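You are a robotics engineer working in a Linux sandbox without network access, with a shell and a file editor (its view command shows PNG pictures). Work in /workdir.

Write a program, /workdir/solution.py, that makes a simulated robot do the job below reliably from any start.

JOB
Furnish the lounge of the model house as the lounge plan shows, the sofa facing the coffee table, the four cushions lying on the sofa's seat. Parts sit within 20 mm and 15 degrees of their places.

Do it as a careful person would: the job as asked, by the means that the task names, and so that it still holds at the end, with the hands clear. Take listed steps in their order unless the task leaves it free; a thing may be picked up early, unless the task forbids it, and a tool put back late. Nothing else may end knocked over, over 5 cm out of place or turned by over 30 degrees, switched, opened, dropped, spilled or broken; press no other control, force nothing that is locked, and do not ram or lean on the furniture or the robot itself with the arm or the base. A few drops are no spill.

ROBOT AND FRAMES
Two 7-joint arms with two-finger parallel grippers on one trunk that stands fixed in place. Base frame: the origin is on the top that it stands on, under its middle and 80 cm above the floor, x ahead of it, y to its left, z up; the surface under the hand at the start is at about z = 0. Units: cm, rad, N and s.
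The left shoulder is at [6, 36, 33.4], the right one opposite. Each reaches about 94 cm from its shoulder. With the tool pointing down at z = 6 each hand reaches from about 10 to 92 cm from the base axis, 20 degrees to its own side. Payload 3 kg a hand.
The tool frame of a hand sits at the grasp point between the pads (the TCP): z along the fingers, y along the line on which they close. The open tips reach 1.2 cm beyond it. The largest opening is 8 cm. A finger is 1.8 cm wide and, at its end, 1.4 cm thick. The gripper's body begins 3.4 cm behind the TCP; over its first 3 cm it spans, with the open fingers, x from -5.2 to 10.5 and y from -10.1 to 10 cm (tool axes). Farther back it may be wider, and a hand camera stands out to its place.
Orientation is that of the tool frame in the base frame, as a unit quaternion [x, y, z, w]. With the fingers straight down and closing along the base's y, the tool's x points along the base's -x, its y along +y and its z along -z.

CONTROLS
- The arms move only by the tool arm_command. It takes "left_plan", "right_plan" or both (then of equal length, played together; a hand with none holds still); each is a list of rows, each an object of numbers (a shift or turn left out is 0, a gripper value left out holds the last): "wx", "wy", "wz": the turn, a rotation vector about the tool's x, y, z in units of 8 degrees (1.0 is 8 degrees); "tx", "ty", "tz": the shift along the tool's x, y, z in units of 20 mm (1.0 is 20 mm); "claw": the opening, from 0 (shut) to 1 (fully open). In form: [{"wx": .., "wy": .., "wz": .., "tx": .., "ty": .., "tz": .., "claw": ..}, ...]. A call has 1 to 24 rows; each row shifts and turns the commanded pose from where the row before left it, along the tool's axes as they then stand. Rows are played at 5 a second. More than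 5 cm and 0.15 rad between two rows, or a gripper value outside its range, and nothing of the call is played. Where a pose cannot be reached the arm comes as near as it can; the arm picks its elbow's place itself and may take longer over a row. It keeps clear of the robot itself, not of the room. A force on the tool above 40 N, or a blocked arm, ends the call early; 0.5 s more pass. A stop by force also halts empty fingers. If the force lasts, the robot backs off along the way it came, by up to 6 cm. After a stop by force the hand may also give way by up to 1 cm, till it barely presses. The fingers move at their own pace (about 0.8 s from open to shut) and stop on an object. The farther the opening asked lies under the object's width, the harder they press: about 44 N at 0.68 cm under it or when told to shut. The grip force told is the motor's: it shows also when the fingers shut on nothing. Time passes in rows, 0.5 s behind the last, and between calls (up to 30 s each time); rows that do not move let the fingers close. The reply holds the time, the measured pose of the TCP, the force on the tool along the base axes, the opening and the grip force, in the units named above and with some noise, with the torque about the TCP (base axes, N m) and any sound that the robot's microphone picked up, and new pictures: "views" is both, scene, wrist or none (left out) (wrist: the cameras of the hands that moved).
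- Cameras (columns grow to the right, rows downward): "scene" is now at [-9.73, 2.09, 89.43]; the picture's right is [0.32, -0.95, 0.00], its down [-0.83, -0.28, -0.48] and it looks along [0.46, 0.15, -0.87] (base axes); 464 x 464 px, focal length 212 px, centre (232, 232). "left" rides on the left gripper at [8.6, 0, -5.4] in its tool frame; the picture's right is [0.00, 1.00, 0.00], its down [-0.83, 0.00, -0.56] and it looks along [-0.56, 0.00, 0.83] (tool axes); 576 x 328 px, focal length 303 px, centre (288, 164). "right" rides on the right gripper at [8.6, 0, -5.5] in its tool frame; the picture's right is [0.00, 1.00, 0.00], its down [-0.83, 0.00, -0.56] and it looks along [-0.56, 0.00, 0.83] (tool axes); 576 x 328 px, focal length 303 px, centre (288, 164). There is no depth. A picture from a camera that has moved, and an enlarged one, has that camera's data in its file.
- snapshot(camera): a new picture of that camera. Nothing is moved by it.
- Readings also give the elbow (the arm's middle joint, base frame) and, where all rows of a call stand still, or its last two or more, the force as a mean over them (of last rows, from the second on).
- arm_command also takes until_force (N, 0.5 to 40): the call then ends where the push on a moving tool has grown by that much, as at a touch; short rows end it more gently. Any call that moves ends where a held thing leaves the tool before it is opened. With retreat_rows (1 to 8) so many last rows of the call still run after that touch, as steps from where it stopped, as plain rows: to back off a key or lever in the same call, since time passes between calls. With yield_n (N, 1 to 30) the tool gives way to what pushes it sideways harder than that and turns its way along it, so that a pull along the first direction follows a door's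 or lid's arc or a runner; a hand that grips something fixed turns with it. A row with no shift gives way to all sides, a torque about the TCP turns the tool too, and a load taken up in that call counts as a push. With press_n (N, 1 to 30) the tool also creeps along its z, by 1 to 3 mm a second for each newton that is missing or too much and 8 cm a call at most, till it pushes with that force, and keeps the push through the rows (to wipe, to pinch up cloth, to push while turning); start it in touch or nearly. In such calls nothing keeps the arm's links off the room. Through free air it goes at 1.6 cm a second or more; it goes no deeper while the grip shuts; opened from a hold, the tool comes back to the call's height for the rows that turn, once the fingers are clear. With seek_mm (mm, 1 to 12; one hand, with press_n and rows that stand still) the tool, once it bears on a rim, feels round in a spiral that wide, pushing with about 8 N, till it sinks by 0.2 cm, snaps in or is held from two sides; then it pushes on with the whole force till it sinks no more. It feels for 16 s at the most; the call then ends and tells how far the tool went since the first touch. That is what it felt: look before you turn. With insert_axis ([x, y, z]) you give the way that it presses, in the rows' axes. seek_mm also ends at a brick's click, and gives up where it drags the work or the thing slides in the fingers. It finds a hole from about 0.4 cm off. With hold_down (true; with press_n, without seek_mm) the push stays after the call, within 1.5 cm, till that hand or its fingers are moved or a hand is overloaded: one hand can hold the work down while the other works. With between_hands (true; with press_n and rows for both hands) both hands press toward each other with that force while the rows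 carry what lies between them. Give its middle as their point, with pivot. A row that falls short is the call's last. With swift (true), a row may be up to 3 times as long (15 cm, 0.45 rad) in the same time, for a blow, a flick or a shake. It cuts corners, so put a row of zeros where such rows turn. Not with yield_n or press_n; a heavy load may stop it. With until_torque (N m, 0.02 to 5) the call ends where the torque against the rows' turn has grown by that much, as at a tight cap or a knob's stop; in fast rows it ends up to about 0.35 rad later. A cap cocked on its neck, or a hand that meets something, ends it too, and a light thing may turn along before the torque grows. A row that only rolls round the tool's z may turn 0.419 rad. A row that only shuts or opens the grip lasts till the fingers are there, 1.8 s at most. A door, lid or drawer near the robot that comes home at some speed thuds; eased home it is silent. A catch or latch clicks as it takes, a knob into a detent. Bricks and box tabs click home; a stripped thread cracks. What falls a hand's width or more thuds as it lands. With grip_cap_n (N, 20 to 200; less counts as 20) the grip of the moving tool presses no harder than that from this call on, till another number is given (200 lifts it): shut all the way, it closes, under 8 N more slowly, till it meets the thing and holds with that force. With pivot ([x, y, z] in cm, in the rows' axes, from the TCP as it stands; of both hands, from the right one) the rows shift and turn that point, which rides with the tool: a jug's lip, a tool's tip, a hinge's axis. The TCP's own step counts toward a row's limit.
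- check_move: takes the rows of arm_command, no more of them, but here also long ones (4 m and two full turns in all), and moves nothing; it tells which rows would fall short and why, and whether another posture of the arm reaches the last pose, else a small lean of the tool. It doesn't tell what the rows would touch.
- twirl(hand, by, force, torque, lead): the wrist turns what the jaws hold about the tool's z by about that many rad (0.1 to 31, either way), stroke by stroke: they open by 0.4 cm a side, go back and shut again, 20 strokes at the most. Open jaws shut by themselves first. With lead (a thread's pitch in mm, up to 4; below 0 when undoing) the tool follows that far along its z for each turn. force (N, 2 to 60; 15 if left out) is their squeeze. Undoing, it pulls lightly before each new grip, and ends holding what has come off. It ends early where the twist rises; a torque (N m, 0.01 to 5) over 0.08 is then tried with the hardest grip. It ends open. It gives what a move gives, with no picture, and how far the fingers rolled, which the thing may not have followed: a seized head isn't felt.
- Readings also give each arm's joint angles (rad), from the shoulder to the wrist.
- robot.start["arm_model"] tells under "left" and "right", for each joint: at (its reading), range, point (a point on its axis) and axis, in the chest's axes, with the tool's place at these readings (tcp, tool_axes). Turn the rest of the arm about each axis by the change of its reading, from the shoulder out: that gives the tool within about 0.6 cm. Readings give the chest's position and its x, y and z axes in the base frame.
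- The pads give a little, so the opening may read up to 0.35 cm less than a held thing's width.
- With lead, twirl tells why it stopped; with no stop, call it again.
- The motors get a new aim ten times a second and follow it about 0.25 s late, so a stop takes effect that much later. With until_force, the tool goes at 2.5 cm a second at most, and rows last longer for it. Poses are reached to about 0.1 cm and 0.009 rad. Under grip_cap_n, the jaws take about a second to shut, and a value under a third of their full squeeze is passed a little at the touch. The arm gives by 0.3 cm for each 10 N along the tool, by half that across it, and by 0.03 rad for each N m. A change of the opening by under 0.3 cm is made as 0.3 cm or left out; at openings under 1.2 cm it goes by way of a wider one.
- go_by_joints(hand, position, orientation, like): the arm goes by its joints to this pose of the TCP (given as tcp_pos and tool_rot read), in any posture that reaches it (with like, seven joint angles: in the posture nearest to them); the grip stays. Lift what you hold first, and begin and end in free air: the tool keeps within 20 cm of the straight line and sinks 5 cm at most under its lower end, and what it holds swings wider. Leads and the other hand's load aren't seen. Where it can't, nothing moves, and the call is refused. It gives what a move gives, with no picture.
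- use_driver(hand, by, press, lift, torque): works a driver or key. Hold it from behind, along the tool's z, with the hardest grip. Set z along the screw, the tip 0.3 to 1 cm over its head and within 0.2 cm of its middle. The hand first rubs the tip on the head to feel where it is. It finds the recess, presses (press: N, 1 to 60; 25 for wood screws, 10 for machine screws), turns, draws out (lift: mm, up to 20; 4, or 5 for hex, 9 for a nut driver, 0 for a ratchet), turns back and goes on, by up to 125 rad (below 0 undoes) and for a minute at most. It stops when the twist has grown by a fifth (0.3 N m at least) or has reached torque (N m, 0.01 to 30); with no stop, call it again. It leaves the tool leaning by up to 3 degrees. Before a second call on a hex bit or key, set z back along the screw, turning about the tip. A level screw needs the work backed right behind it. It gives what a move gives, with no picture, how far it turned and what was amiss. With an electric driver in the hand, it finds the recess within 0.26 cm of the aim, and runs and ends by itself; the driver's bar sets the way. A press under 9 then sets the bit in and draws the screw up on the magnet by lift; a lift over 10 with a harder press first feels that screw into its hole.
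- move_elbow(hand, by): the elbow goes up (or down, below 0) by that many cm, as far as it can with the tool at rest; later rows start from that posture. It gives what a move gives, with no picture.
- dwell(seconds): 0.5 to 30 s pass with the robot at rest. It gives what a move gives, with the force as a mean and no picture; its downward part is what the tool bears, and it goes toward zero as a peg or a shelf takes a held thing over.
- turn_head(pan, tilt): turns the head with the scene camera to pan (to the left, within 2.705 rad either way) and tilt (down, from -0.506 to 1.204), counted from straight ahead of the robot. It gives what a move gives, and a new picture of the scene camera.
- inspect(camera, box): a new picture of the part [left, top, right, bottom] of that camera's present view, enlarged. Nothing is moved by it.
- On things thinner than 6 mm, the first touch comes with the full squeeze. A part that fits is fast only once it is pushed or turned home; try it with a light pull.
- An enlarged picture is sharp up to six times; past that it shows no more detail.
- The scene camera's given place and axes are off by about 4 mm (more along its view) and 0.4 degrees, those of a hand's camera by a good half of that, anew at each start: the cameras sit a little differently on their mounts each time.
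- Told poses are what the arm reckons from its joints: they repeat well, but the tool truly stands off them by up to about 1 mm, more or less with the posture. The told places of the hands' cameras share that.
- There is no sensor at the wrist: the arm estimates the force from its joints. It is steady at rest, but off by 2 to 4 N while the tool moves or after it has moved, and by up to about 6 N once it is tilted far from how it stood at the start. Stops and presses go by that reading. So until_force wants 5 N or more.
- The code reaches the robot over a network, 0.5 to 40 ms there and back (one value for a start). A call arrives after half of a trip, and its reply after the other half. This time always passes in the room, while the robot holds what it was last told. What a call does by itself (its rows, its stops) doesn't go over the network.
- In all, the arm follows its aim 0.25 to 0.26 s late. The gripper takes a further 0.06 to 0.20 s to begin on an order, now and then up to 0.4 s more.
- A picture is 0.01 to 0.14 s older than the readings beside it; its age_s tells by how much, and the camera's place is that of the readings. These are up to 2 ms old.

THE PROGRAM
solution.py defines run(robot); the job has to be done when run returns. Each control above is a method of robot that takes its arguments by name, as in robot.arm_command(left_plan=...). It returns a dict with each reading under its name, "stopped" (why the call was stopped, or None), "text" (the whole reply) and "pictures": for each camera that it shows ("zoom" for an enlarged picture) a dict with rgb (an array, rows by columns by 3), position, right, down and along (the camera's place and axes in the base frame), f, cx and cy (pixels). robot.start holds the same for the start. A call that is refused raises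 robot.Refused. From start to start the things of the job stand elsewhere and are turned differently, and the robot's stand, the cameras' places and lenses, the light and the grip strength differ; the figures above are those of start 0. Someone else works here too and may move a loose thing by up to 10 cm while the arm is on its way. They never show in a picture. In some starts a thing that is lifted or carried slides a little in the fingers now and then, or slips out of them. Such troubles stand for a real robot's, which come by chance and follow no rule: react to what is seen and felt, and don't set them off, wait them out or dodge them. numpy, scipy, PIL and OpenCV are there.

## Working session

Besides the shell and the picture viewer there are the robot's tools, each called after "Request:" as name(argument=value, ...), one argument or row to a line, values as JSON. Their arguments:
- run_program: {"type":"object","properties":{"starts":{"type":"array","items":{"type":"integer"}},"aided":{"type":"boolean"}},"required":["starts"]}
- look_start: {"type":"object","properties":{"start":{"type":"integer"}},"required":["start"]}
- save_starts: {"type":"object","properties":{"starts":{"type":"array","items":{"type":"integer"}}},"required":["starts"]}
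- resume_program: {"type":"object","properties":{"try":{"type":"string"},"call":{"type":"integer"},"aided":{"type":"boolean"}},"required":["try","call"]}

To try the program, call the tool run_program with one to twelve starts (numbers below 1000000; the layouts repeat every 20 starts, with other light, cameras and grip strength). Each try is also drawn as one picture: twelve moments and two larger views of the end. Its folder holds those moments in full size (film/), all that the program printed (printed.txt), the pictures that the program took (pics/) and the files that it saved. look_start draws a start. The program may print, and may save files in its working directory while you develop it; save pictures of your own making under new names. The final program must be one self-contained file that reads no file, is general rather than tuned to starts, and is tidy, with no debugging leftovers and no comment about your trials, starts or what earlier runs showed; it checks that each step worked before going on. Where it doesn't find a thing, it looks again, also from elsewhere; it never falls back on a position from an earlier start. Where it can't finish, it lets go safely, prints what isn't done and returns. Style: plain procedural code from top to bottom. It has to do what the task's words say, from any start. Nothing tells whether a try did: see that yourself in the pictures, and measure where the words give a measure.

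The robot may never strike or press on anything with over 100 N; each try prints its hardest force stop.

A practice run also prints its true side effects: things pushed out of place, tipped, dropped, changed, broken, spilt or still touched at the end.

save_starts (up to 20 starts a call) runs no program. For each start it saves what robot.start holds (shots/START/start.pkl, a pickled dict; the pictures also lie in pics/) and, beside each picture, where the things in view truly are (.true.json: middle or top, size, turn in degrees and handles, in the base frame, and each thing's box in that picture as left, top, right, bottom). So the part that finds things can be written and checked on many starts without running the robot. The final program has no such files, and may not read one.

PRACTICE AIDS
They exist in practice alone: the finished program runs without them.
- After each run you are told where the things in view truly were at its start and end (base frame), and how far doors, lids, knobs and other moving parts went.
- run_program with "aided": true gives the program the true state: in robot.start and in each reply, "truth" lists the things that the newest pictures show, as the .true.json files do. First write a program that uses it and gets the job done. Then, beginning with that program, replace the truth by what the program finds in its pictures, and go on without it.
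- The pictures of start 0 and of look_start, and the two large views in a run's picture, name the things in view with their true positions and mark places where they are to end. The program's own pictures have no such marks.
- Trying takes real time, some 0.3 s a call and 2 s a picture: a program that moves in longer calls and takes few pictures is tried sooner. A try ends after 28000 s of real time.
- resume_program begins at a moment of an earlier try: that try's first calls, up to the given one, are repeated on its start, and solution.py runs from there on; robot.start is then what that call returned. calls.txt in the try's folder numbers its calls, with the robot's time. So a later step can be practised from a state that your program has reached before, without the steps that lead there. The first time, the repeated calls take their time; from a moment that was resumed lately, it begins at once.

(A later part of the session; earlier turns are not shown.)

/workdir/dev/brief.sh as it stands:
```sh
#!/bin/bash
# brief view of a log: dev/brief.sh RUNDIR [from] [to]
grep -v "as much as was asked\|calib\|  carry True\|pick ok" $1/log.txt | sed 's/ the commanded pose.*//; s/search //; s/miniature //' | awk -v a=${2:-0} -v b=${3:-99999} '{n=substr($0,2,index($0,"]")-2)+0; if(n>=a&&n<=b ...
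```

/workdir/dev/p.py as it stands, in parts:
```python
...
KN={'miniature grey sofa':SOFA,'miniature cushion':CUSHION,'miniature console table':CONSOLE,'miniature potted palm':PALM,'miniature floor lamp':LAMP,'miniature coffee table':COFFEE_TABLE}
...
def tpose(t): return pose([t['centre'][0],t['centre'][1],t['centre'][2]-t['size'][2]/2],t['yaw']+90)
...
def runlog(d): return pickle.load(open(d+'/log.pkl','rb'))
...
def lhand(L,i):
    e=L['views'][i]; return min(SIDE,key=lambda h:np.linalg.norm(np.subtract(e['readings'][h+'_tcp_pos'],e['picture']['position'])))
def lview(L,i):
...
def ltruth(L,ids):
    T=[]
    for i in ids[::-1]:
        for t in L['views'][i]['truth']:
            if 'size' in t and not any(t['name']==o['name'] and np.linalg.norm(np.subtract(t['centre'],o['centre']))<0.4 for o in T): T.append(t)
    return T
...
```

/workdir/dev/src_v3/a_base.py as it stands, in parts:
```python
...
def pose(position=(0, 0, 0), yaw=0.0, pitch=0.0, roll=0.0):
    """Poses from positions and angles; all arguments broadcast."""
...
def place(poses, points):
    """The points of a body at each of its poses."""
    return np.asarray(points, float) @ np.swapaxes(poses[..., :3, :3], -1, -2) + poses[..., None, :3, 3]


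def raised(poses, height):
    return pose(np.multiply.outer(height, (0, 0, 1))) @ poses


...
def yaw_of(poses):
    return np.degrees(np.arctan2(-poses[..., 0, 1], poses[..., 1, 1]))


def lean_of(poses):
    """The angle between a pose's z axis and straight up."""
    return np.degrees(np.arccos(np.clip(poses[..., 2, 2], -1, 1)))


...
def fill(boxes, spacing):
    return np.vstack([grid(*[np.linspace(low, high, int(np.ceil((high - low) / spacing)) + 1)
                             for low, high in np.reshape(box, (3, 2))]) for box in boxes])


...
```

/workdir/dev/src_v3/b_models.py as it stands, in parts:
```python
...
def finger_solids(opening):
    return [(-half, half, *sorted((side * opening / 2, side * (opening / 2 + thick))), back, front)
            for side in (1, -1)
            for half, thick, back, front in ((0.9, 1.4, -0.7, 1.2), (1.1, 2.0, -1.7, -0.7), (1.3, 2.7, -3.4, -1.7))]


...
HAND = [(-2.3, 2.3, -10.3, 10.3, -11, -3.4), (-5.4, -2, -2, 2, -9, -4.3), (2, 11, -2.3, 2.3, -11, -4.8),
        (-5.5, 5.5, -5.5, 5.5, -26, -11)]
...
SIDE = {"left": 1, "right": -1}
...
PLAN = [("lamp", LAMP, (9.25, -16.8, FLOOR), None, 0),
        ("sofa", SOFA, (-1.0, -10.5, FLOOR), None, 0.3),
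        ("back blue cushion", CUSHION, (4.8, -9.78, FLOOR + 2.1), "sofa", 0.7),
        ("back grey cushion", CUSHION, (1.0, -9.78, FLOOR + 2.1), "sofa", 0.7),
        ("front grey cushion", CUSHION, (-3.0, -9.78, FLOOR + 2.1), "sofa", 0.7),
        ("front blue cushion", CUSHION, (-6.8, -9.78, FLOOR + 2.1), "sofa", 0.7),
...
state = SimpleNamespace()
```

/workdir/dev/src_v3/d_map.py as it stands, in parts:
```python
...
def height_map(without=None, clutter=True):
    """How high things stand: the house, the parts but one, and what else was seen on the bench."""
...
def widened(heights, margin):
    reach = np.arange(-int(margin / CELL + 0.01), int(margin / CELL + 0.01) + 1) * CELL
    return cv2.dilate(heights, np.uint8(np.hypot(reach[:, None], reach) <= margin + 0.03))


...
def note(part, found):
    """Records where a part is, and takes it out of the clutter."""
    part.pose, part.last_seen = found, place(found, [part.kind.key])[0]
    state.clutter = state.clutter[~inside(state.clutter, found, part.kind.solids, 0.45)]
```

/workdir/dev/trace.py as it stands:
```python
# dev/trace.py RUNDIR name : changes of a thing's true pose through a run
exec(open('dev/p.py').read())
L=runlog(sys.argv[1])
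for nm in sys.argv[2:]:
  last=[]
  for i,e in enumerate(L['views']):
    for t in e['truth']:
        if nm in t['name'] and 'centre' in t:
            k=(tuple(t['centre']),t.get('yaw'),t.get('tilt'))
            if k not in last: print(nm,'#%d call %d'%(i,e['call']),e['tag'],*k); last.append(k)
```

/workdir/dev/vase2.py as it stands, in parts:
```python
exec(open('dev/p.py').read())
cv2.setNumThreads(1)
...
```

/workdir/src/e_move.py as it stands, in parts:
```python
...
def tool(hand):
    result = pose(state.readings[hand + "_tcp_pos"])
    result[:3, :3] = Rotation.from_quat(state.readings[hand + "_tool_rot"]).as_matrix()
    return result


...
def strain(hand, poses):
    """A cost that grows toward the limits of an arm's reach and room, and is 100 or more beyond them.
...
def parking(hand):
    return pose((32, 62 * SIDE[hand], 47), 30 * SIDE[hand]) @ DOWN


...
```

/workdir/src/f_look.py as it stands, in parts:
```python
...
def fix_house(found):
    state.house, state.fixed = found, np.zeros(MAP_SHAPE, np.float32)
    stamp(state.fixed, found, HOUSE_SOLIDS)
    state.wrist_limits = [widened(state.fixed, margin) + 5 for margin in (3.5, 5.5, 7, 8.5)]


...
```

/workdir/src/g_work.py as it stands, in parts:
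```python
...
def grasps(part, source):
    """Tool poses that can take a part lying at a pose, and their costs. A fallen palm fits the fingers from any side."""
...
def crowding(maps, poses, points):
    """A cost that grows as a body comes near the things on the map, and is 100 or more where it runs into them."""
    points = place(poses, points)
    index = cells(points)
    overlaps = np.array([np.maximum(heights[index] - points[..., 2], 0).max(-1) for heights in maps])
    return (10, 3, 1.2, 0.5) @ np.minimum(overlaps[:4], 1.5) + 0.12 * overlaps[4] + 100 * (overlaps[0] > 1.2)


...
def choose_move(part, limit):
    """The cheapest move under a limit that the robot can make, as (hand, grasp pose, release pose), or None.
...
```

Request:
run_program(
  starts=[0,2,5,8],
  aided=true,
)

```text
start 0: the program ran to its end; ended at 1971 s after 1887 calls; force stops 0; side effects: none; picture: runs/021_start0/film.png
truly, at the start (base frame, cm): miniature grey sofa middle [30.0, 48.0, 3.2], turned 0.0 degrees; miniature console table middle [37.3, 5.3, 1.9], turned -90.0 degrees; miniature floor lamp middle [33.0, -1.8, 4.2], turned -157.0 degrees; miniature coffee table middle [39.2, -7.4, 1.1], turned 11.0 degrees; keep box lid middle [65.6, -15.0, 5.9], turned to -0.0 degrees (shut 0.0, open 105.0); wooden keep box middle [66.0, -15.0, 2.8], turned -90.0 degrees; miniature box tree middle [59.7, 36.3, 12.8], turned -90.0 degrees; miniature rug middle [62.4, 1.2, 0.1], its own corners [[55.4, 6.7, 0.1], [55.3, -3.2, 0.1], [69.2, -4.0, 0.1], [69.3, 5.8, 0.1]], 100% lying open; floor veneer strip middle [52.3, -11.7, 0.1], turned 4.0 degrees; miniature armchair middle [48.0, -4.5, 1.8], turned -10.0 degrees; floor veneer strip middle [52.0, -15.7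, 0.1], turned 2.0 degrees; model house middle [45.0, 46.0, 20.6], turned -90.0 degrees; sanding block middle [66.0, -28.5, 1.5], turned 0.0 degrees; miniature armchair middle [47.5, 3.5, 1.8], turned 5.0 degrees; resin armchair print middle [48.5, -26.1, 2.2], turned 0.0 degrees; miniature log middle [58.9, 37.8, 4.7], turned -90.0 degrees
truly, at the end (base frame, cm): miniature grey sofa middle [44.1, 35.7, 3.2], turned -90.0 degrees; miniature cushion middle [49.6, 37.1, 3.7], turned 0.0 degrees; miniature cushion middle [45.1, 28.9, 1.6], turned 86.0 degrees; miniature cushion middle [41.9, 37.1, 3.7], turned -180.0 degrees; miniature console table middle [43.9, 29.5, 3.1], turned -90.0 degrees; miniature potted palm middle [37.5, 14.1, 2.0], turned -89.0 degrees; miniature floor lamp middle [54.2, 29.1, 5.4], turned -90.0 degrees; miniature coffee table middle [43.1, 32.1, 6.2], turned 82.0 degrees; curing box door middle [51.0, -49.6, 15.2], turned to 0.0 degrees (shut 0.0, open 115.0); miniature dining table middle [42.8, 64.4, 3.4], turned -90.0 degrees; miniature dining chair middle [39.0, 60.8, 3.5], turned -90.0 degrees; miniature dining chair middle [42.4, 61.0, 3.5], turned -90.0 degrees
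truly, parts that move: keep box lid turns from 0 (shut) to 105 (open) degrees: -0 at the start, -0 to -0 on the way, -0 at the end; curing box door turns from 0 (shut) to 115 (open) degrees: 0 at the start, 0 to 0 on the way, 0 at the end; miniature lamp switch slides from 0 (shut) to 4 (open) mm: 0 at the start, 0 to 0 on the way, 0 at the end; curing time dial turns from -60 (shut) to 60 (open) degrees: -60 at the start, -60 to -60 on the way, -60 at the end
Not done: back grey cushion, front blue cushion, palm, coffee table

start 2: the program ran to its end; ended at 2232 s after 1782 calls; force stops 0; side effects: none; picture: runs/021_start2/film.png
truly, at the start (base frame, cm): miniature grey sofa middle [30.0, 28.0, 3.2], turned 0.0 degrees; miniature cushion middle [47.5, -31.6, 0.6], turned -167.0 degrees; miniature console table middle [36.8, -12.8, 1.9], turned -91.0 degrees; miniature floor lamp middle [54.4, -26.4, 4.2], turned 108.0 degrees; miniature coffee table middle [39.8, -26.2, 1.1], turned -121.0 degrees; model house middle [45.0, 26.0, 20.6], turned -90.0 degrees; miniature armchair middle [48.0, -24.5, 1.8], turned -10.0 degrees; keep box lid middle [65.5, -35.0, 5.9], turned to -0.0 degrees (shut 0.0, open 105.0); miniature armchair middle [47.5, -16.5, 1.8], turned 5.0 degrees; floor veneer strip middle [52.0, -32.5, 0.1], turned 0.0 degrees; floor veneer strip middle [52.0, -35.7, 0.1], turned 2.0 degrees; soft dusting brush middle [37.5, -39.6, 0.5], turned -1.0 degrees; resin armchair print middle [48.5, -46.1, 2.2], turned 0.0 degrees; wooden keep box middle [66.0, -35.0, 2.8], turned -90.0 degrees; miniature rug middle [62.4, -18.8, 0.1], its own corners [[55.4, -13.4, 0.1], [55.3, -23.2, 0.1], [69.2, -24.0, 0.1], [69.3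, -14.2, 0.1]], 100% lying open
truly, at the end (base frame, cm): miniature grey sofa middle [43.8, 16.0, 3.2], turned -89.0 degrees; miniature cushion middle [49.5, 17.3, 3.7], turned 91.0 degrees; miniature cushion middle [41.8, 17.2, 3.7], turned -179.0 degrees; miniature cushion middle [38.2, 17.1, 3.7], turned -89.0 degrees; miniature console table middle [44.0, 9.6, 3.1], turned -89.0 degrees; miniature potted palm middle [41.9, -3.8, 1.9], turned 10.0 degrees; miniature floor lamp middle [58.9, -24.8, 1.1], turned -104.0 degrees; miniature coffee table middle [43.9, 24.2, 2.3], turned -89.0 degrees; curing box door middle [51.0, -69.6, 15.2], turned to 0.0 degrees (shut 0.0, open 115.0); grey paint pot lid middle [39.5, -65.0, 5.4], turned -90.0 degrees
truly, parts that move: keep box lid turns from 0 (shut) to 105 (open) degrees: -0 at the start, -0 to -0 on the way, -0 at the end; engraver hood turns from 0 (shut) to 135 (open) degrees: -0 at the start, -0 to -0 on the way, -0 at the end; right work clamp turns from 0 (shut) to 90 (open) degrees: 90 at the start, 90 to 90 on the way, 90 at the end; curing box door turns from 0 (shut) to 115 (open) degrees: 0 at the start, 0 to 0 on the way, 0 at the end; miniature lamp switch slides from 0 (shut) to 4 (open) mm: 0 at the start, 0 to 0 on the way, -0 at the end
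Not done: lamp, back grey cushion, palm

start 5: the program ran to its end; ended at 947 s after 607 calls; force stops 0; side effects: none; picture: runs/021_start5/film.png
truly, at the start (base frame, cm): miniature grey sofa middle [30.0, 28.0, 3.2], turned 0.0 degrees; miniature console table middle [33.2, -13.3, 1.9], turned -94.0 degrees; miniature floor lamp middle [32.5, -34.2, 4.2], turned -7.0 degrees; miniature coffee table middle [37.7, -20.0, 1.1], turned -72.0 degrees; keep box lid middle [65.6, -35.0, 5.9], turned to -0.0 degrees (shut 0.0, open 105.0); wooden keep box middle [66.0, -35.0, 2.8], turned -90.0 degrees; floor veneer strip middle [52.0, -32.5, 0.1], turned 0.0 degrees; floor veneer strip middle [52.0, -35.7, 0.1], turned 2.0 degrees; miniature armchair middle [48.0, -24.5, 1.8], turned -10.0 degrees; model house middle [45.0, 26.0, 20.6], turned -90.0 degrees; resin armchair print middle [48.5, -46.1, 2.2], turned 0.0 degrees; miniature rug middle [62.4, -18.8, 0.1], its own corners [[55.4, -13.3, 0.1], [55.3, -23.2, 0.1], [69.2, -24.0, 0.1], [69.3, -14.2, 0.1]], 100% lying open; sanding block middle [66.0, -48.5, 1.5], turned 0.0 degrees; miniature armchair middle [47.5, -16.5, 1.8], turned 5.0 degrees; steel drip tray middle [48.5, -49.6, 0.6], turned -90.0 degrees; soft dusting brush middle [37.5, -39.6, 0.5], turned -1.0 degrees
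truly, at the end (base frame, cm): miniature grey sofa middle [44.1, 15.6, 3.2], turned -89.0 degrees; miniature cushion middle [38.3, 17.0, 3.7], turned 1.0 degrees; miniature cushion middle [46.2, 17.1, 3.7], turned -89.0 degrees; miniature cushion middle [42.1, 17.3, 3.7], turned 1.0 degrees; miniature cushion middle [49.9, 17.0, 3.7], turned -89.0 degrees; miniature console table middle [44.2, 9.6, 3.1], turned -90.0 degrees; miniature potted palm middle [47.6, 9.6, 6.0], turned -90.0 degrees; miniature floor lamp middle [54.3, 9.0, 5.4], turned -90.0 degrees; miniature coffee table middle [43.7, 24.3, 2.3], turned -90.0 degrees; curing box door middle [51.0, -69.6, 15.2], turned to 0.0 degrees (shut 0.0, open 115.0); grey paint pot lid middle [39.5, -65.0, 5.4], turned -90.0 degrees
truly, parts that move: keep box lid turns from 0 (shut) to 105 (open) degrees: -0 at the start, -0 to -0 on the way, -0 at the end; engraver hood turns from 0 (shut) to 135 (open) degrees: -0 at the start, -0 to -0 on the way, -0 at the end; right work clamp turns from 0 (shut) to 90 (open) degrees: 90 at the start, 90 to 90 on the way, 90 at the end; curing box door turns from 0 (shut) to 115 (open) degrees: 0 at the start, 0 to 0 on the way, 0 at the end; miniature lamp switch slides from 0 (shut) to 4 (open) mm: 0 at the start, 0 to 0 on the way, 0 at the end
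The lounge is furnished as the plan shows.

start 8: the program ran to its end; ended at 1649 s after 1373 calls; force stops 0; side effects: none; picture: runs/021_start8/film.png
truly, at the start (base frame, cm): miniature grey sofa middle [30.0, 28.0, 3.2], turned 0.0 degrees; miniature console table middle [35.2, -16.0, 1.9], turned -86.0 degrees; miniature floor lamp middle [46.5, -30.8, 4.3], turned 83.0 degrees; miniature coffee table middle [35.9, -21.7, 1.1], turned -98.0 degrees; miniature box tree middle [59.7, 16.3, 12.8], turned -90.0 degrees; model house middle [45.0, 26.0, 20.6], turned -90.0 degrees; miniature log middle [58.9, 17.8, 4.7], turned -90.0 degrees; miniature log middle [58.7, 17.0, 4.4], turned -90.0 degrees; miniature log middle [59.0, 18.5, 4.4], turned -90.0 degrees; miniature log middle [58.7, 18.4, 3.5], turned -90.0 degrees; miniature log middle [58.7, 17.7, 3.4], turned -90.0 degrees; miniature log middle [59.0, 16.5, 3.4], turned -90.0 degrees; miniature log middle [58.9, 19.0, 3.4], turned -90.0 degrees; keep box lid middle [65.5, -35.0, 5.9], turned to -0.0 degrees (shut 0.0, open 105.0); miniature armchair middle [48.0, -24.5, 1.8], turned -10.0 degrees; miniature dining chair middle [45.9, 40.9, 3.5], turned -91.0 degrees
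truly, at the end (base frame, cm): miniature grey sofa middle [44.0, 16.0, 3.2], turned -89.0 degrees; miniature cushion middle [38.1, 16.9, 3.7], turned 1.0 degrees; miniature cushion middle [45.9, 17.2, 3.7], turned -179.0 degrees; miniature cushion middle [42.0, 17.1, 3.7], turned -89.0 degrees; miniature cushion middle [49.8, 17.2, 3.7], turned 91.0 degrees; miniature console table middle [43.9, 9.6, 3.1], turned -90.0 degrees; miniature floor lamp middle [54.1, 9.3, 5.4], turned -94.0 degrees; miniature coffee table middle [43.8, 24.2, 2.3], turned 90.0 degrees; curing box door middle [51.0, -69.6, 15.2], turned to 0.0 degrees (shut 0.0, open 115.0); engraver hood middle [38.9, 93.0, 26.3], turned to -0.0 degrees (shut 0.0, open 135.0); grey paint pot lid middle [39.5, -65.0, 5.4], turned -90.0 degrees; right work clamp middle [46.8, 84.8, 12.0], turned to 90.0 degrees (shut 0.0, open 90.0)
truly, parts that move: keep box lid turns from 0 (shut) to 105 (open) degrees: -0 at the start, -0 to -0 on the way, -0 at the end; engraver hood turns from 0 (shut) to 135 (open) degrees: -0 at the start, -0 to -0 on the way, -0 at the end; right work clamp turns from 0 (shut) to 90 (open) degrees: 90 at the start, 90 to 90 on the way, 90 at the end; curing box door turns from 0 (shut) to 115 (open) degrees: 0 at the start, 0 to 0 on the way, 0 at the end; miniature lamp switch slides from 0 (shut) to 4 (open) mm: 0 at the start, 0 to 0 on the way, 0 at the end
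Not done: palm
```

```bash
cd /workdir && cat > dev/story.sh <<'E'
#!/bin/bash
# dev/story.sh RUNDIR pattern [max] : one part's story
grep -a "$2\|pick FAILED\|STOP\|SOUND" $1/log.txt | grep -v "as much as was asked" | sed 's/ the commanded pose.*//; s/search //; s/miniature //; s/direct.via //; s/ t=.*//' | cut -c1-${W:-140} | head -${3:-40}
E
chmod +x dev/story.sh; for s in 0 2 5 8; do echo == $s; grep -a "INJECT" runs/021_start$s/log.txt | cut -c1-80; done; for s in 2 8 0; do echo == $s;  python3 dev/trace.py runs/021_start$s palm | cut -c1-90 | head -12; done; python3 dev/trace.py runs/021_start2 "floor lamp" | cut -c1-90 | head
```

```text
== 0
[ 82]   INJECTED DROP lamp at [34.0, 1.1, 10.7] w 0.0
[145]   INJECTED DROP sofa at [35.4, 33.6, 4.8] w 1.25
[244]   INJECTED DROP back grey cushion at [45.4, 32.4, 8.0] w 0.1
[326]   INJECTED DROP console at [46.4, 26.9, 7.8] w 0.0
[385]   INJECTED DROP palm at [39.1, 15.4, 5.8] w 0.0
[424]   INJECTED DROP coffee table at [43.3, 34.9, 8.6] w 0.0
[736]   INJECTED DROP front blue cushion at [48.4, -10.8, 5.9] w 0.0
== 2
[ 88]   INJECTED DROP lamp at [49.4, -20.9, 12.3] w 0.0
[153]   INJECTED DROP sofa at [42.9, 16.9, 4.7] w 1.22
[250]   INJECTED DROP back grey cushion at [46.6, -23.9, 6.7] w 0.0
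[472]   INJECTED DROP console at [46.6, 7.1, 11.4] w 0.0
[532]   INJECTED DROP palm at [36.6, -13.2, 5.8] w 0.0
[577]   INJECTED DROP coffee table at [43.4, 12.3, 8.6] w 0.0
[811]   INJECTED DROP front blue cushion at [39.2, 5.5, 7.8] w 0.0
== 5
[ 92]   INJECTED DROP lamp at [38.8, -5.8, 11.8] w 0.0
[158]   INJECTED DROP sofa at [36.4, 22.4, 4.6] w 1.24
[259]   INJECTED DROP back grey cushion at [21.8, -2.2, 7.2] w 0.04
[356]   INJECTED DROP front blue cushion at [20.1, -12.3, 3.0] w 0.0
[419]   INJECTED DROP console at [39.0, -15.3, 7.2] w 0.08
[488]   INJECTED DROP palm at [30.9, -23.6, 4.3] w 0.0
[556]   INJECTED DROP coffee table at [40.8, 1.6, 7.9] w 0.0
== 8
[ 88]   INJECTED DROP lamp at [43.5, -17.7, 12.4] w 0.0
[132]   INJECTED DROP sofa at [31.5, 26.7, 4.5] w 1.25
[238]   INJECTED DROP back grey cushion at [45.3, 9.9, 7.9] w 0.0
[334]   INJECTED DROP front blue cushion at [40.7, -11.6, 6.5] w 0.0
[398]   INJECTED DROP console at [47.5, 9.5, 7.8] w 0.0
[462]   INJECTED DROP palm at [30.2, -17.5, 5.8] w 0.0
[641]   INJECTED DROP coffee table at [43.0, 0.1, 5.8] w 0.0
== 2
palm #2 call 8 calib  (19.0, -14.0, 1.1) -9.0 0
palm #141 call 541 scan  (39.2, -13.7, 0.7) -54.0 73
palm #232 call 883 glance palm (36.9, -17.2, 0.7) -135.0 73
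palm #313 call 1127 glance palm (41.8, -3.8, 1.9) -24.0 73
palm #319 call 1160 glance palm (37.0, -16.9, 0.7) -172.0 73
palm #330 call 1209 glance palm (41.5, -3.6, 1.9) -38.0 73
palm #401 call 1427 glance palm (42.8, -3.7, 1.9) -32.0 73
palm #477 call 1671 glance palm (37.3, -17.8, 0.7) -125.0 73
palm #483 call 1709 glance palm (41.4, -3.8, 1.9) -36.0 73
palm #494 call 1762 glance palm (41.9, -3.8, 1.9) 10.0 73
== 8
palm #2 call 8 calib  (20.3, -22.4, 1.1) 161.0 0
palm #94 call 471 scan  (28.5, -14.4, 1.0) -157.0 175
== 0
palm #2 call 8 calib  (22.1, -0.2, 1.1) -141.0 0
palm #87 call 394 scan  (37.5, 14.1, 2.0) -89.0 69
floor lamp #0 call 4 calib  (54.4, -26.4, 4.2) 108.0 0
floor lamp #29 call 97 scan  (58.9, -24.8, 1.1) -104.0 91
```

```bash
cd /workdir && dev/story.sh runs/021_start2 "plan palm\|MOVED palm\|glance palm" 26; echo; dev/story.sh runs/021_start2 "lamp" 14; echo;  dev/story.sh runs/021_start0 "plan palm\|potted palm 0.[6-9]" 10; echo; for s in 0 5 8; do python3 dev/trace.py runs/021_start$s "floor lamp" console coffee| cut -c1-90 | head -14; echo; done
```

```text
[520]  plan palm [0.5, 3.5] left pick [19.0, -13.9, 1.4] yaw -42 lean 0 drop [47.4, 9.6, 6.2] yaw -120 lean 0
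[523]   glance palm #140 0.71 err 0.13,0.17,-0.05 yaw -2 lean 0/0 
[537] MOVED palm False
[547]  plan palm [175.4, 20.8] NONE
[863]  plan palm [43.4, 11.0] right pick [39.2, -14.1, 1.4] yaw 106 lean 9 drop [36.8, -17.3, 1.4] yaw 16 lean 9
[866]   glance palm #231 0.71 err -0.10,0.12,-0.07 yaw -119 lean 75/73 
[883]   glance palm #232 0.66 err 0.12,0.12,-0.07 yaw -120 lean 75/73 
[883] MOVED palm False
[896]  plan palm [6.7, 10.6] left pick [36.7, -17.3, 1.5] yaw 26 lean 27 drop [37.5, -17.5, 1.6] yaw -135 lean 48
[900]   glance palm #237 0.42 err -0.67,-0.29,-0.07 yaw -107 lean 75/73 REJECTED
[900]   pick FAILED w 7.96
[900] MOVED palm False
[911]  plan palm [6.1, 9.5] left pick [36.5, -17.4, 1.5] yaw 23 lean 27 drop [37.5, -17.5, 1.6] yaw -135 lean 48
[914]   glance palm #242 0.42 err 0.22,0.21,-0.07 yaw -114 lean 75/73 REJECTED
[914]   pick FAILED w 7.96
[914] MOVED palm False
[925]  plan palm [6.1, 9.5] left pick [36.5, -17.4, 1.5] yaw 23 lean 27 drop [37.5, -17.5, 1.6] yaw -135 lean 48
[928]   glance palm #247 0.43 err 0.18,0.19,-0.07 yaw -115 lean 75/73 REJECTED
[928]   pick FAILED w 7.96
[928] MOVED palm False
[1107]  plan palm [35.2, 15.1] right pick [36.7, -17.3, 1.4] yaw 60 lean 0 drop [41.5, -3.9, 2.6] yaw 150 lean 0
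[1110]   glance palm #312 0.66 err 0.15,0.12,-0.07 yaw -114 lean 75/73 
[1127]   glance palm #313 0.56 err -0.17,0.02,-0.07 yaw -118 lean 75/73 
[1127] MOVED palm False
[1139]  plan palm [13.7, 10.9] right pick [42.1, -4.0, 2.6] yaw 139 lean 9 drop [36.8, -17.1, 1.4] yaw 4 lean 9
[1143]   glance palm #318 0.67 err -0.01,0.28,-0.07 yaw -92 lean 75/73 

[ 21]    floor lamp 0.73 err 0.14,-0.01,-0.05 yaw -2 lean 0/0; 0.56
[ 31]    floor lamp 0.72 err 0.15,-0.06,-0.05 yaw -1 lean 1/0; 0.49
[ 41]    floor lamp 0.52 err -8.15,-20.85,-3.10 yaw 58 lean 90/0; 0.50
[ 75]    floor lamp 0.76 err 0.16,-0.03,-0.05 yaw 4 lean 0/0; 0.49
[ 76]  plan lamp [1.1, 3.7] right pick [54.6, -26.4, 7.2] yaw -68 lean 0 drop [54.2, 9.3, 8.4] yaw 90 lean 0
[ 79]   glance lamp #28 0.75 err 0.03,-0.11,-0.05 yaw 2 lean 0/0 
[ 88]   INJECTED DROP lamp at [49.4, -20.9, 12.3] w 0.0
[ 93] MOVED lamp False
[103]    floor lamp 0.41; 0.36
[113]    floor lamp 0.67 err 0.26,0.16,-0.06 yaw 1 lean 91/91; 0.46
[123]    floor lamp 0.63 err 0.18,0.18,-0.04 yaw -0 lean 91/91; 0.45
[123]  plan lamp [490.6, 387.4] NONE
[634]    floor lamp 0.74 err 0.19,0.11,-0.02 yaw 0 lean 90/91; 0.44
[634]  plan lamp [472.3, 379.2] NONE

[ 39]    potted palm 0.67 err -0.25,-0.06,-0.05 yaw -3 lean 0/0; 0.37
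[ 49]    potted palm 0.67 err -0.22,-0.03,-0.05 yaw -4 lean 0/0; 0.37
[372]    potted palm 0.85 err -0.21,-0.06,-0.05 yaw -3 lean 0/0; 0.40
[373]  plan palm [0.2, 3.0] left pick [21.9, -0.3, 1.3] yaw -84 lean 0 drop [47.3, 29.5, 6.2] yaw -30 lean 0
[400]    potted palm 0.80 err -0.19,-0.09,-0.17 yaw 77 lean 75/69; 0.79
[400]  plan palm [374.2, 256.3] NONE
[764]    potted palm 0.86 err -0.20,-0.03,-0.17 yaw 78 lean 75/69; 0.55
[764]  plan palm [374.7, 255.9] NONE
[1083]    potted palm 0.88 err -0.19,-0.04,-0.17 yaw 78 lean 75/69; 0.55
[1083]  plan palm [374.8, 256.6] NONE

floor lamp #0 call 4 calib  (33.0, -1.8, 4.2) -157.0 0
floor lamp #29 call 91 scan  (33.2, -1.5, 4.2) -156.0 0
floor lamp #34 call 118 glance lamp (54.2, 29.1, 5.4) -90.0 0
console #0 call 4 calib  (37.3, 5.3, 1.9) -90.0 0
console #76 call 335 scan  (45.3, 23.7, 3.1) -90.0 0
console #81 call 362 glance console (43.9, 29.5, 3.1) -90.0 0
coffee #0 call 4 calib  (39.2, -7.4, 1.1) 11.0 0
coffee #96 call 433 scan  (43.1, 32.1, 6.2) 82.0 5

floor lamp #0 call 4 calib  (32.5, -34.2, 4.2) -7.0 0
floor lamp #29 call 102 scan  (38.2, -7.6, 5.4) 61.0 0
floor lamp #34 call 129 glance lamp (54.3, 9.0, 5.4) -90.0 0
console #0 call 4 calib  (33.2, -13.3, 1.9) -94.0 0
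console #85 call 429 scan  (34.1, -14.0, 1.9) -93.0 0
console #90 call 458 glance console (44.2, 9.6, 3.1) -90.0 0
coffee #0 call 4 calib  (37.7, -20.0, 1.1) -72.0 0
coffee #85 call 429 scan  (40.0, -18.0, 1.1) -70.0 0
coffee #107 call 565 scan  (40.6, -1.7, 2.3) -72.0 0
coffee #112 call 592 glance coffee table (43.7, 24.3, 2.3) -90.0 0

floor lamp #0 call 4 calib  (46.5, -30.8, 4.3) 83.0 0
floor lamp #29 call 97 scan  (40.3, -23.6, 1.1) 127.0 91
floor lamp #166 call 720 glance lamp (39.1, -16.1, 4.2) 112.0 0
floor lamp #172 call 753 glance lamp (54.1, 9.3, 5.4) -94.0 0
console #0 call 4 calib  (35.2, -16.0, 1.9) -86.0 0
console #77 call 373 glance front blue cushion (35.2, -15.9, 1.9) -86.0 0
console #83 call 407 scan  (44.6, 8.0, 3.1) -90.0 0
console #88 call 434 glance console (43.9, 9.6, 3.1) -90.0 0
coffee #0 call 4 calib  (35.9, -21.7, 1.1) -98.0 0
coffee #151 call 650 scan  (40.5, -3.3, 2.3) 87.0 0
coffee #156 call 677 glance coffee table (43.8, 24.2, 2.3) 90.0 0
```

```bash
cd /workdir && W=150 dev/brief.sh runs/021_start0 244 300 | sed 's/ tint.*//' | head -14; echo; dev/story.sh runs/021_start0 "plan back grey\|plan front blue\|MOVED front blue" 14; echo; W=150 dev/brief.sh runs/021_start0 736 760 | sed 's/ tint.*//'; python3 - <<'E'
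exec(open('dev/p.py').read())
for r,c0 in (('runs/021_start0',244),('runs/021_start0',736),('runs/021_start2',250),('runs/021_start2',811),('runs/021_start5',259),('runs/021_start5',356),('runs/021_start8',238),('runs/021_start8',334)):
    L=runlog(r); ids=[i for i,e in enumerate(L['views']) if e['call']>c0][:8]; old=ltruth(L,[i for i,e in enumerate(L['views']) if e['call']<c0])
    print(r,c0,ids[0],[(t['centre'],t['tilt']) for t in ltruth(L,ids) if 'cushion' in t['name'] and not any(o['name']==t['name'] and np.linalg.norm(np.subtract(o['centre'],t['centre']))<.5 for o in old)])
E
```

```text
[244]   INJECTED DROP back grey cushion at [45.4, 32.4, 8.0] w 0.1
[249] MOVED back grey cushion False t=374 clock 374
[259]  scan [45.5, 32.5, 5.0] 2.0 0 views [57, 58, 59, 60]
[259]    cushion 0.92 err -0.16,-0.11,0.00 yaw -0 lean 0/0
[259]  plan back grey cushion direct/via [18.9, 20.7] NONE
[269]  scan [27.9, 1.9, 0.6] 2.0 0 views [61, 62, 63, 64]
[269]    cushion 0.90 err -0.13,-0.08,0.00 yaw -0 lean 0/0
[270]  plan front grey cushion direct/via [2.8, 5.9] left pick [27.4, 1.6, 1.2] yaw -152 lean 0 drop [41.9, 36.6, 4.5] yaw -90 lean 0
[274]   glance front grey cushion #65 0.92 err -0.05,-0.12,0.00 yaw -0 lean 0/0 
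[278]   lower stop 0.01 F [-2.3, -0.5, 1.9]
[285]   lower stop 0.26 F [-3.2, -0.4, -1.1]
[291]   glance front grey cushion #66 0.80 err -0.03,0.06,-0.00 yaw 1 lean 0/0 
[291] MOVED front grey cushion True t=428 clock 428

[230]  plan back grey cushion [3.7, 8.2] left pick [37.4, -14.3, 1.2] yaw -65 lean 0 drop [45.9, 37.1, 4.5] yaw 0 lean 0
[259]  plan back grey cushion [18.9, 20.7] NONE
[302]  plan front blue cushion [11.4, 15.1] NONE
[723]  plan front blue cushion [6.9, 10.4] left pick [49.9, -13.1, 1.4] yaw -132 lean 12 drop [38.1, 36.9, 4.7] yaw -0 lean 12
[741] MOVED front blue cushion False
[754]  plan front blue cushion [128.3, 131.3] NONE
[1073]  plan front blue cushion [132.8, 135.8] NONE
[1391]  plan front blue cushion [132.7, 135.8] NONE
[1709]  plan front blue cushion [132.8, 135.8] NONE

[736]   INJECTED DROP front blue cushion at [48.4, -10.8, 5.9] w 0.0
[741] MOVED front blue cushion False t=893 clock 903
[744]   parked left [-2.543, 1.134, 2.353, 2.224, -0.724, 1.822, 0.503]
[754]  scan [48.4, -10.8, 5.0] 2.0 0 views [213, 214, 215, 216]
[754]    cushion 0.90 err -0.23,0.03,0.00 yaw -0 lean 0/0
[754]  plan front blue cushion direct/via [128.3, 131.3] NONE
runs/021_start0 244 57 [([45.1, 28.9, 1.6], 0)]
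runs/021_start0 736 213 [([47.8, -9.3, 0.4], 0)]
runs/021_start2 250 63 [([46.7, -26.9, 4.0], 0)]
runs/021_start2 811 221 [([38.2, 17.1, 3.7], 0), ([39.0, 2.1, 1.6], 0)]
runs/021_start5 259 57 [([46.0, 16.9, 3.7], 0), ([21.2, -3.5, 0.4], 0)]
runs/021_start5 356 74 [([38.4, 17.0, 3.7], 0), ([21.0, -15.3, 0.4], 0)]
runs/021_start8 238 55 [([45.9, 17.2, 3.7], 0), ([45.0, 7.4, 1.6], 0)]
runs/021_start8 334 72 [([38.1, 16.9, 3.7], 0), ([40.4, -14.8, 4.1], 0)]
```

```bash
cd /workdir && cat > dev/replan.py <<'E'
# rebuild a planning state from a run's log: at(run, view)
exec(open('dev/p.py').read())
def at(r,i,names=None):
    L=runlog(r); state.readings={}
    for h in SIDE:
        P=parking(h); state.readings[h+'_tcp_pos']=P[:3,3]; state.readings[h+'_tool_rot']=Rotation.from_matrix(P[:3,:3]).as_quat()
    state.parts = {name: SimpleNamespace(name=name, kind=kind, spot=np.array(spot), base=base, nudge=nudge, pose=None,last_seen=None, failed=[], mistaken=[]) for name, kind, spot, base, nudge in PLAN}
    fix_house(L['house']); e=[e for e in L['events'] if e[0]=='scan' and e[1] and e[1][0]<=i][-1]; state.clutter=e[4].astype(float); T=[]
    for k in range(i,-1,-1):
        for t in L['views'][k]['truth']:
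            if t['name'] in KN and 'size' in t:
                same=[o for o in T if o['name']==t['name']]
                if len(same)<(4 if 'cushion' in t['name'] else 1) and all(np.linalg.norm(np.subtract(o['centre'],t['centre']))>1 for o in same): T.append(t)
    pairs=sorted(((np.linalg.norm(t['centre'][:2]-place(state.house,[p.spot])[0,:2]),j,p.name) for j,t in enumerate(T) for p in state.parts.values() if KN[t['name']] is p.kind))
    used=set()
    for d,j,n in pairs:
        p=state.parts[n]; t=T[j]
        if j not in used and p.pose is None: used.add(j); note(p,tpose(t))
    return L
reachable=lambda *a: True; make_way=lambda h: None
_pm=plan_moves; PM=[]
def plan_moves(*a): o=_pm(*a); PM.append(round(float(min([m[0] for m in o]+[999])),1)); return o
def tell(p,limit=90):
    o=choose_move(p,limit); print(p.name,np.round(p.pose[:3,3],1),PM[-2:],o and (o[0],o[1][:3,3].round(1),round(float(yaw_of(o[1]))),round(180-float(lean_of(o[1]))),o[2][:3,3].round(1),round(float(yaw_of(o[2]))),round(180-float(lean_of(o[2])))))
    return o
E
python3 - <<'E'
exec(open('dev/replan.py').read())
at('runs/021_start0',60)
for p in state.parts.values(): print(p.name,p.pose[:3,3].round(1),round(float(yaw_of(p.pose))))
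p=state.parts['back grey cushion']; tell(p)
picks,costs=grasps(p,p.pose)
maps = [[widened(heights, margin) for margin in (0, 0.2, 0.5, 0.9, 1.4)] for heights in (height_map(p), height_map())]
body = fill(HAND[:3], 1.0); f=fill(finger_solids(2.9),.4)
for g,c in zip(picks,costs):
    if c<.1: print(round(float(yaw_of(g))),crowding(maps[0],g,f).round(1),crowding(maps[1],g,body).round(1),strain('left',g).round(1),strain('left',raised(g,6)).round(1))
E
```

```text
lamp [54.2 29.1  1.2] 0
sofa [44.1 35.7  1.3] 0
back blue cushion [49.6 37.1  3.3] 90
back grey cushion [45.1 28.9  1.2] 176
front grey cushion [ 37.6 -14.3   0. ] 115
front blue cushion [28.   1.9  0. ] -152
console [37.3  5.3  0. ] 0
palm [22.1 -0.2  0.1] -51
coffee table [39.2 -7.4  0.1] 101
back grey cushion [45.1 28.9  1.2] [19.8, 24.5] ('left', array([45.1, 28.9,  2.4]), -4, 0, array([46.1, 37.1,  4.5]), 0, 0)
176 16.3 122.3 0.5 0.5
-94 0.0 122.5 0.0 0.0
-4 16.3 0.0 0.0 0.0
86 0.0 122.5 0.8 0.8
```

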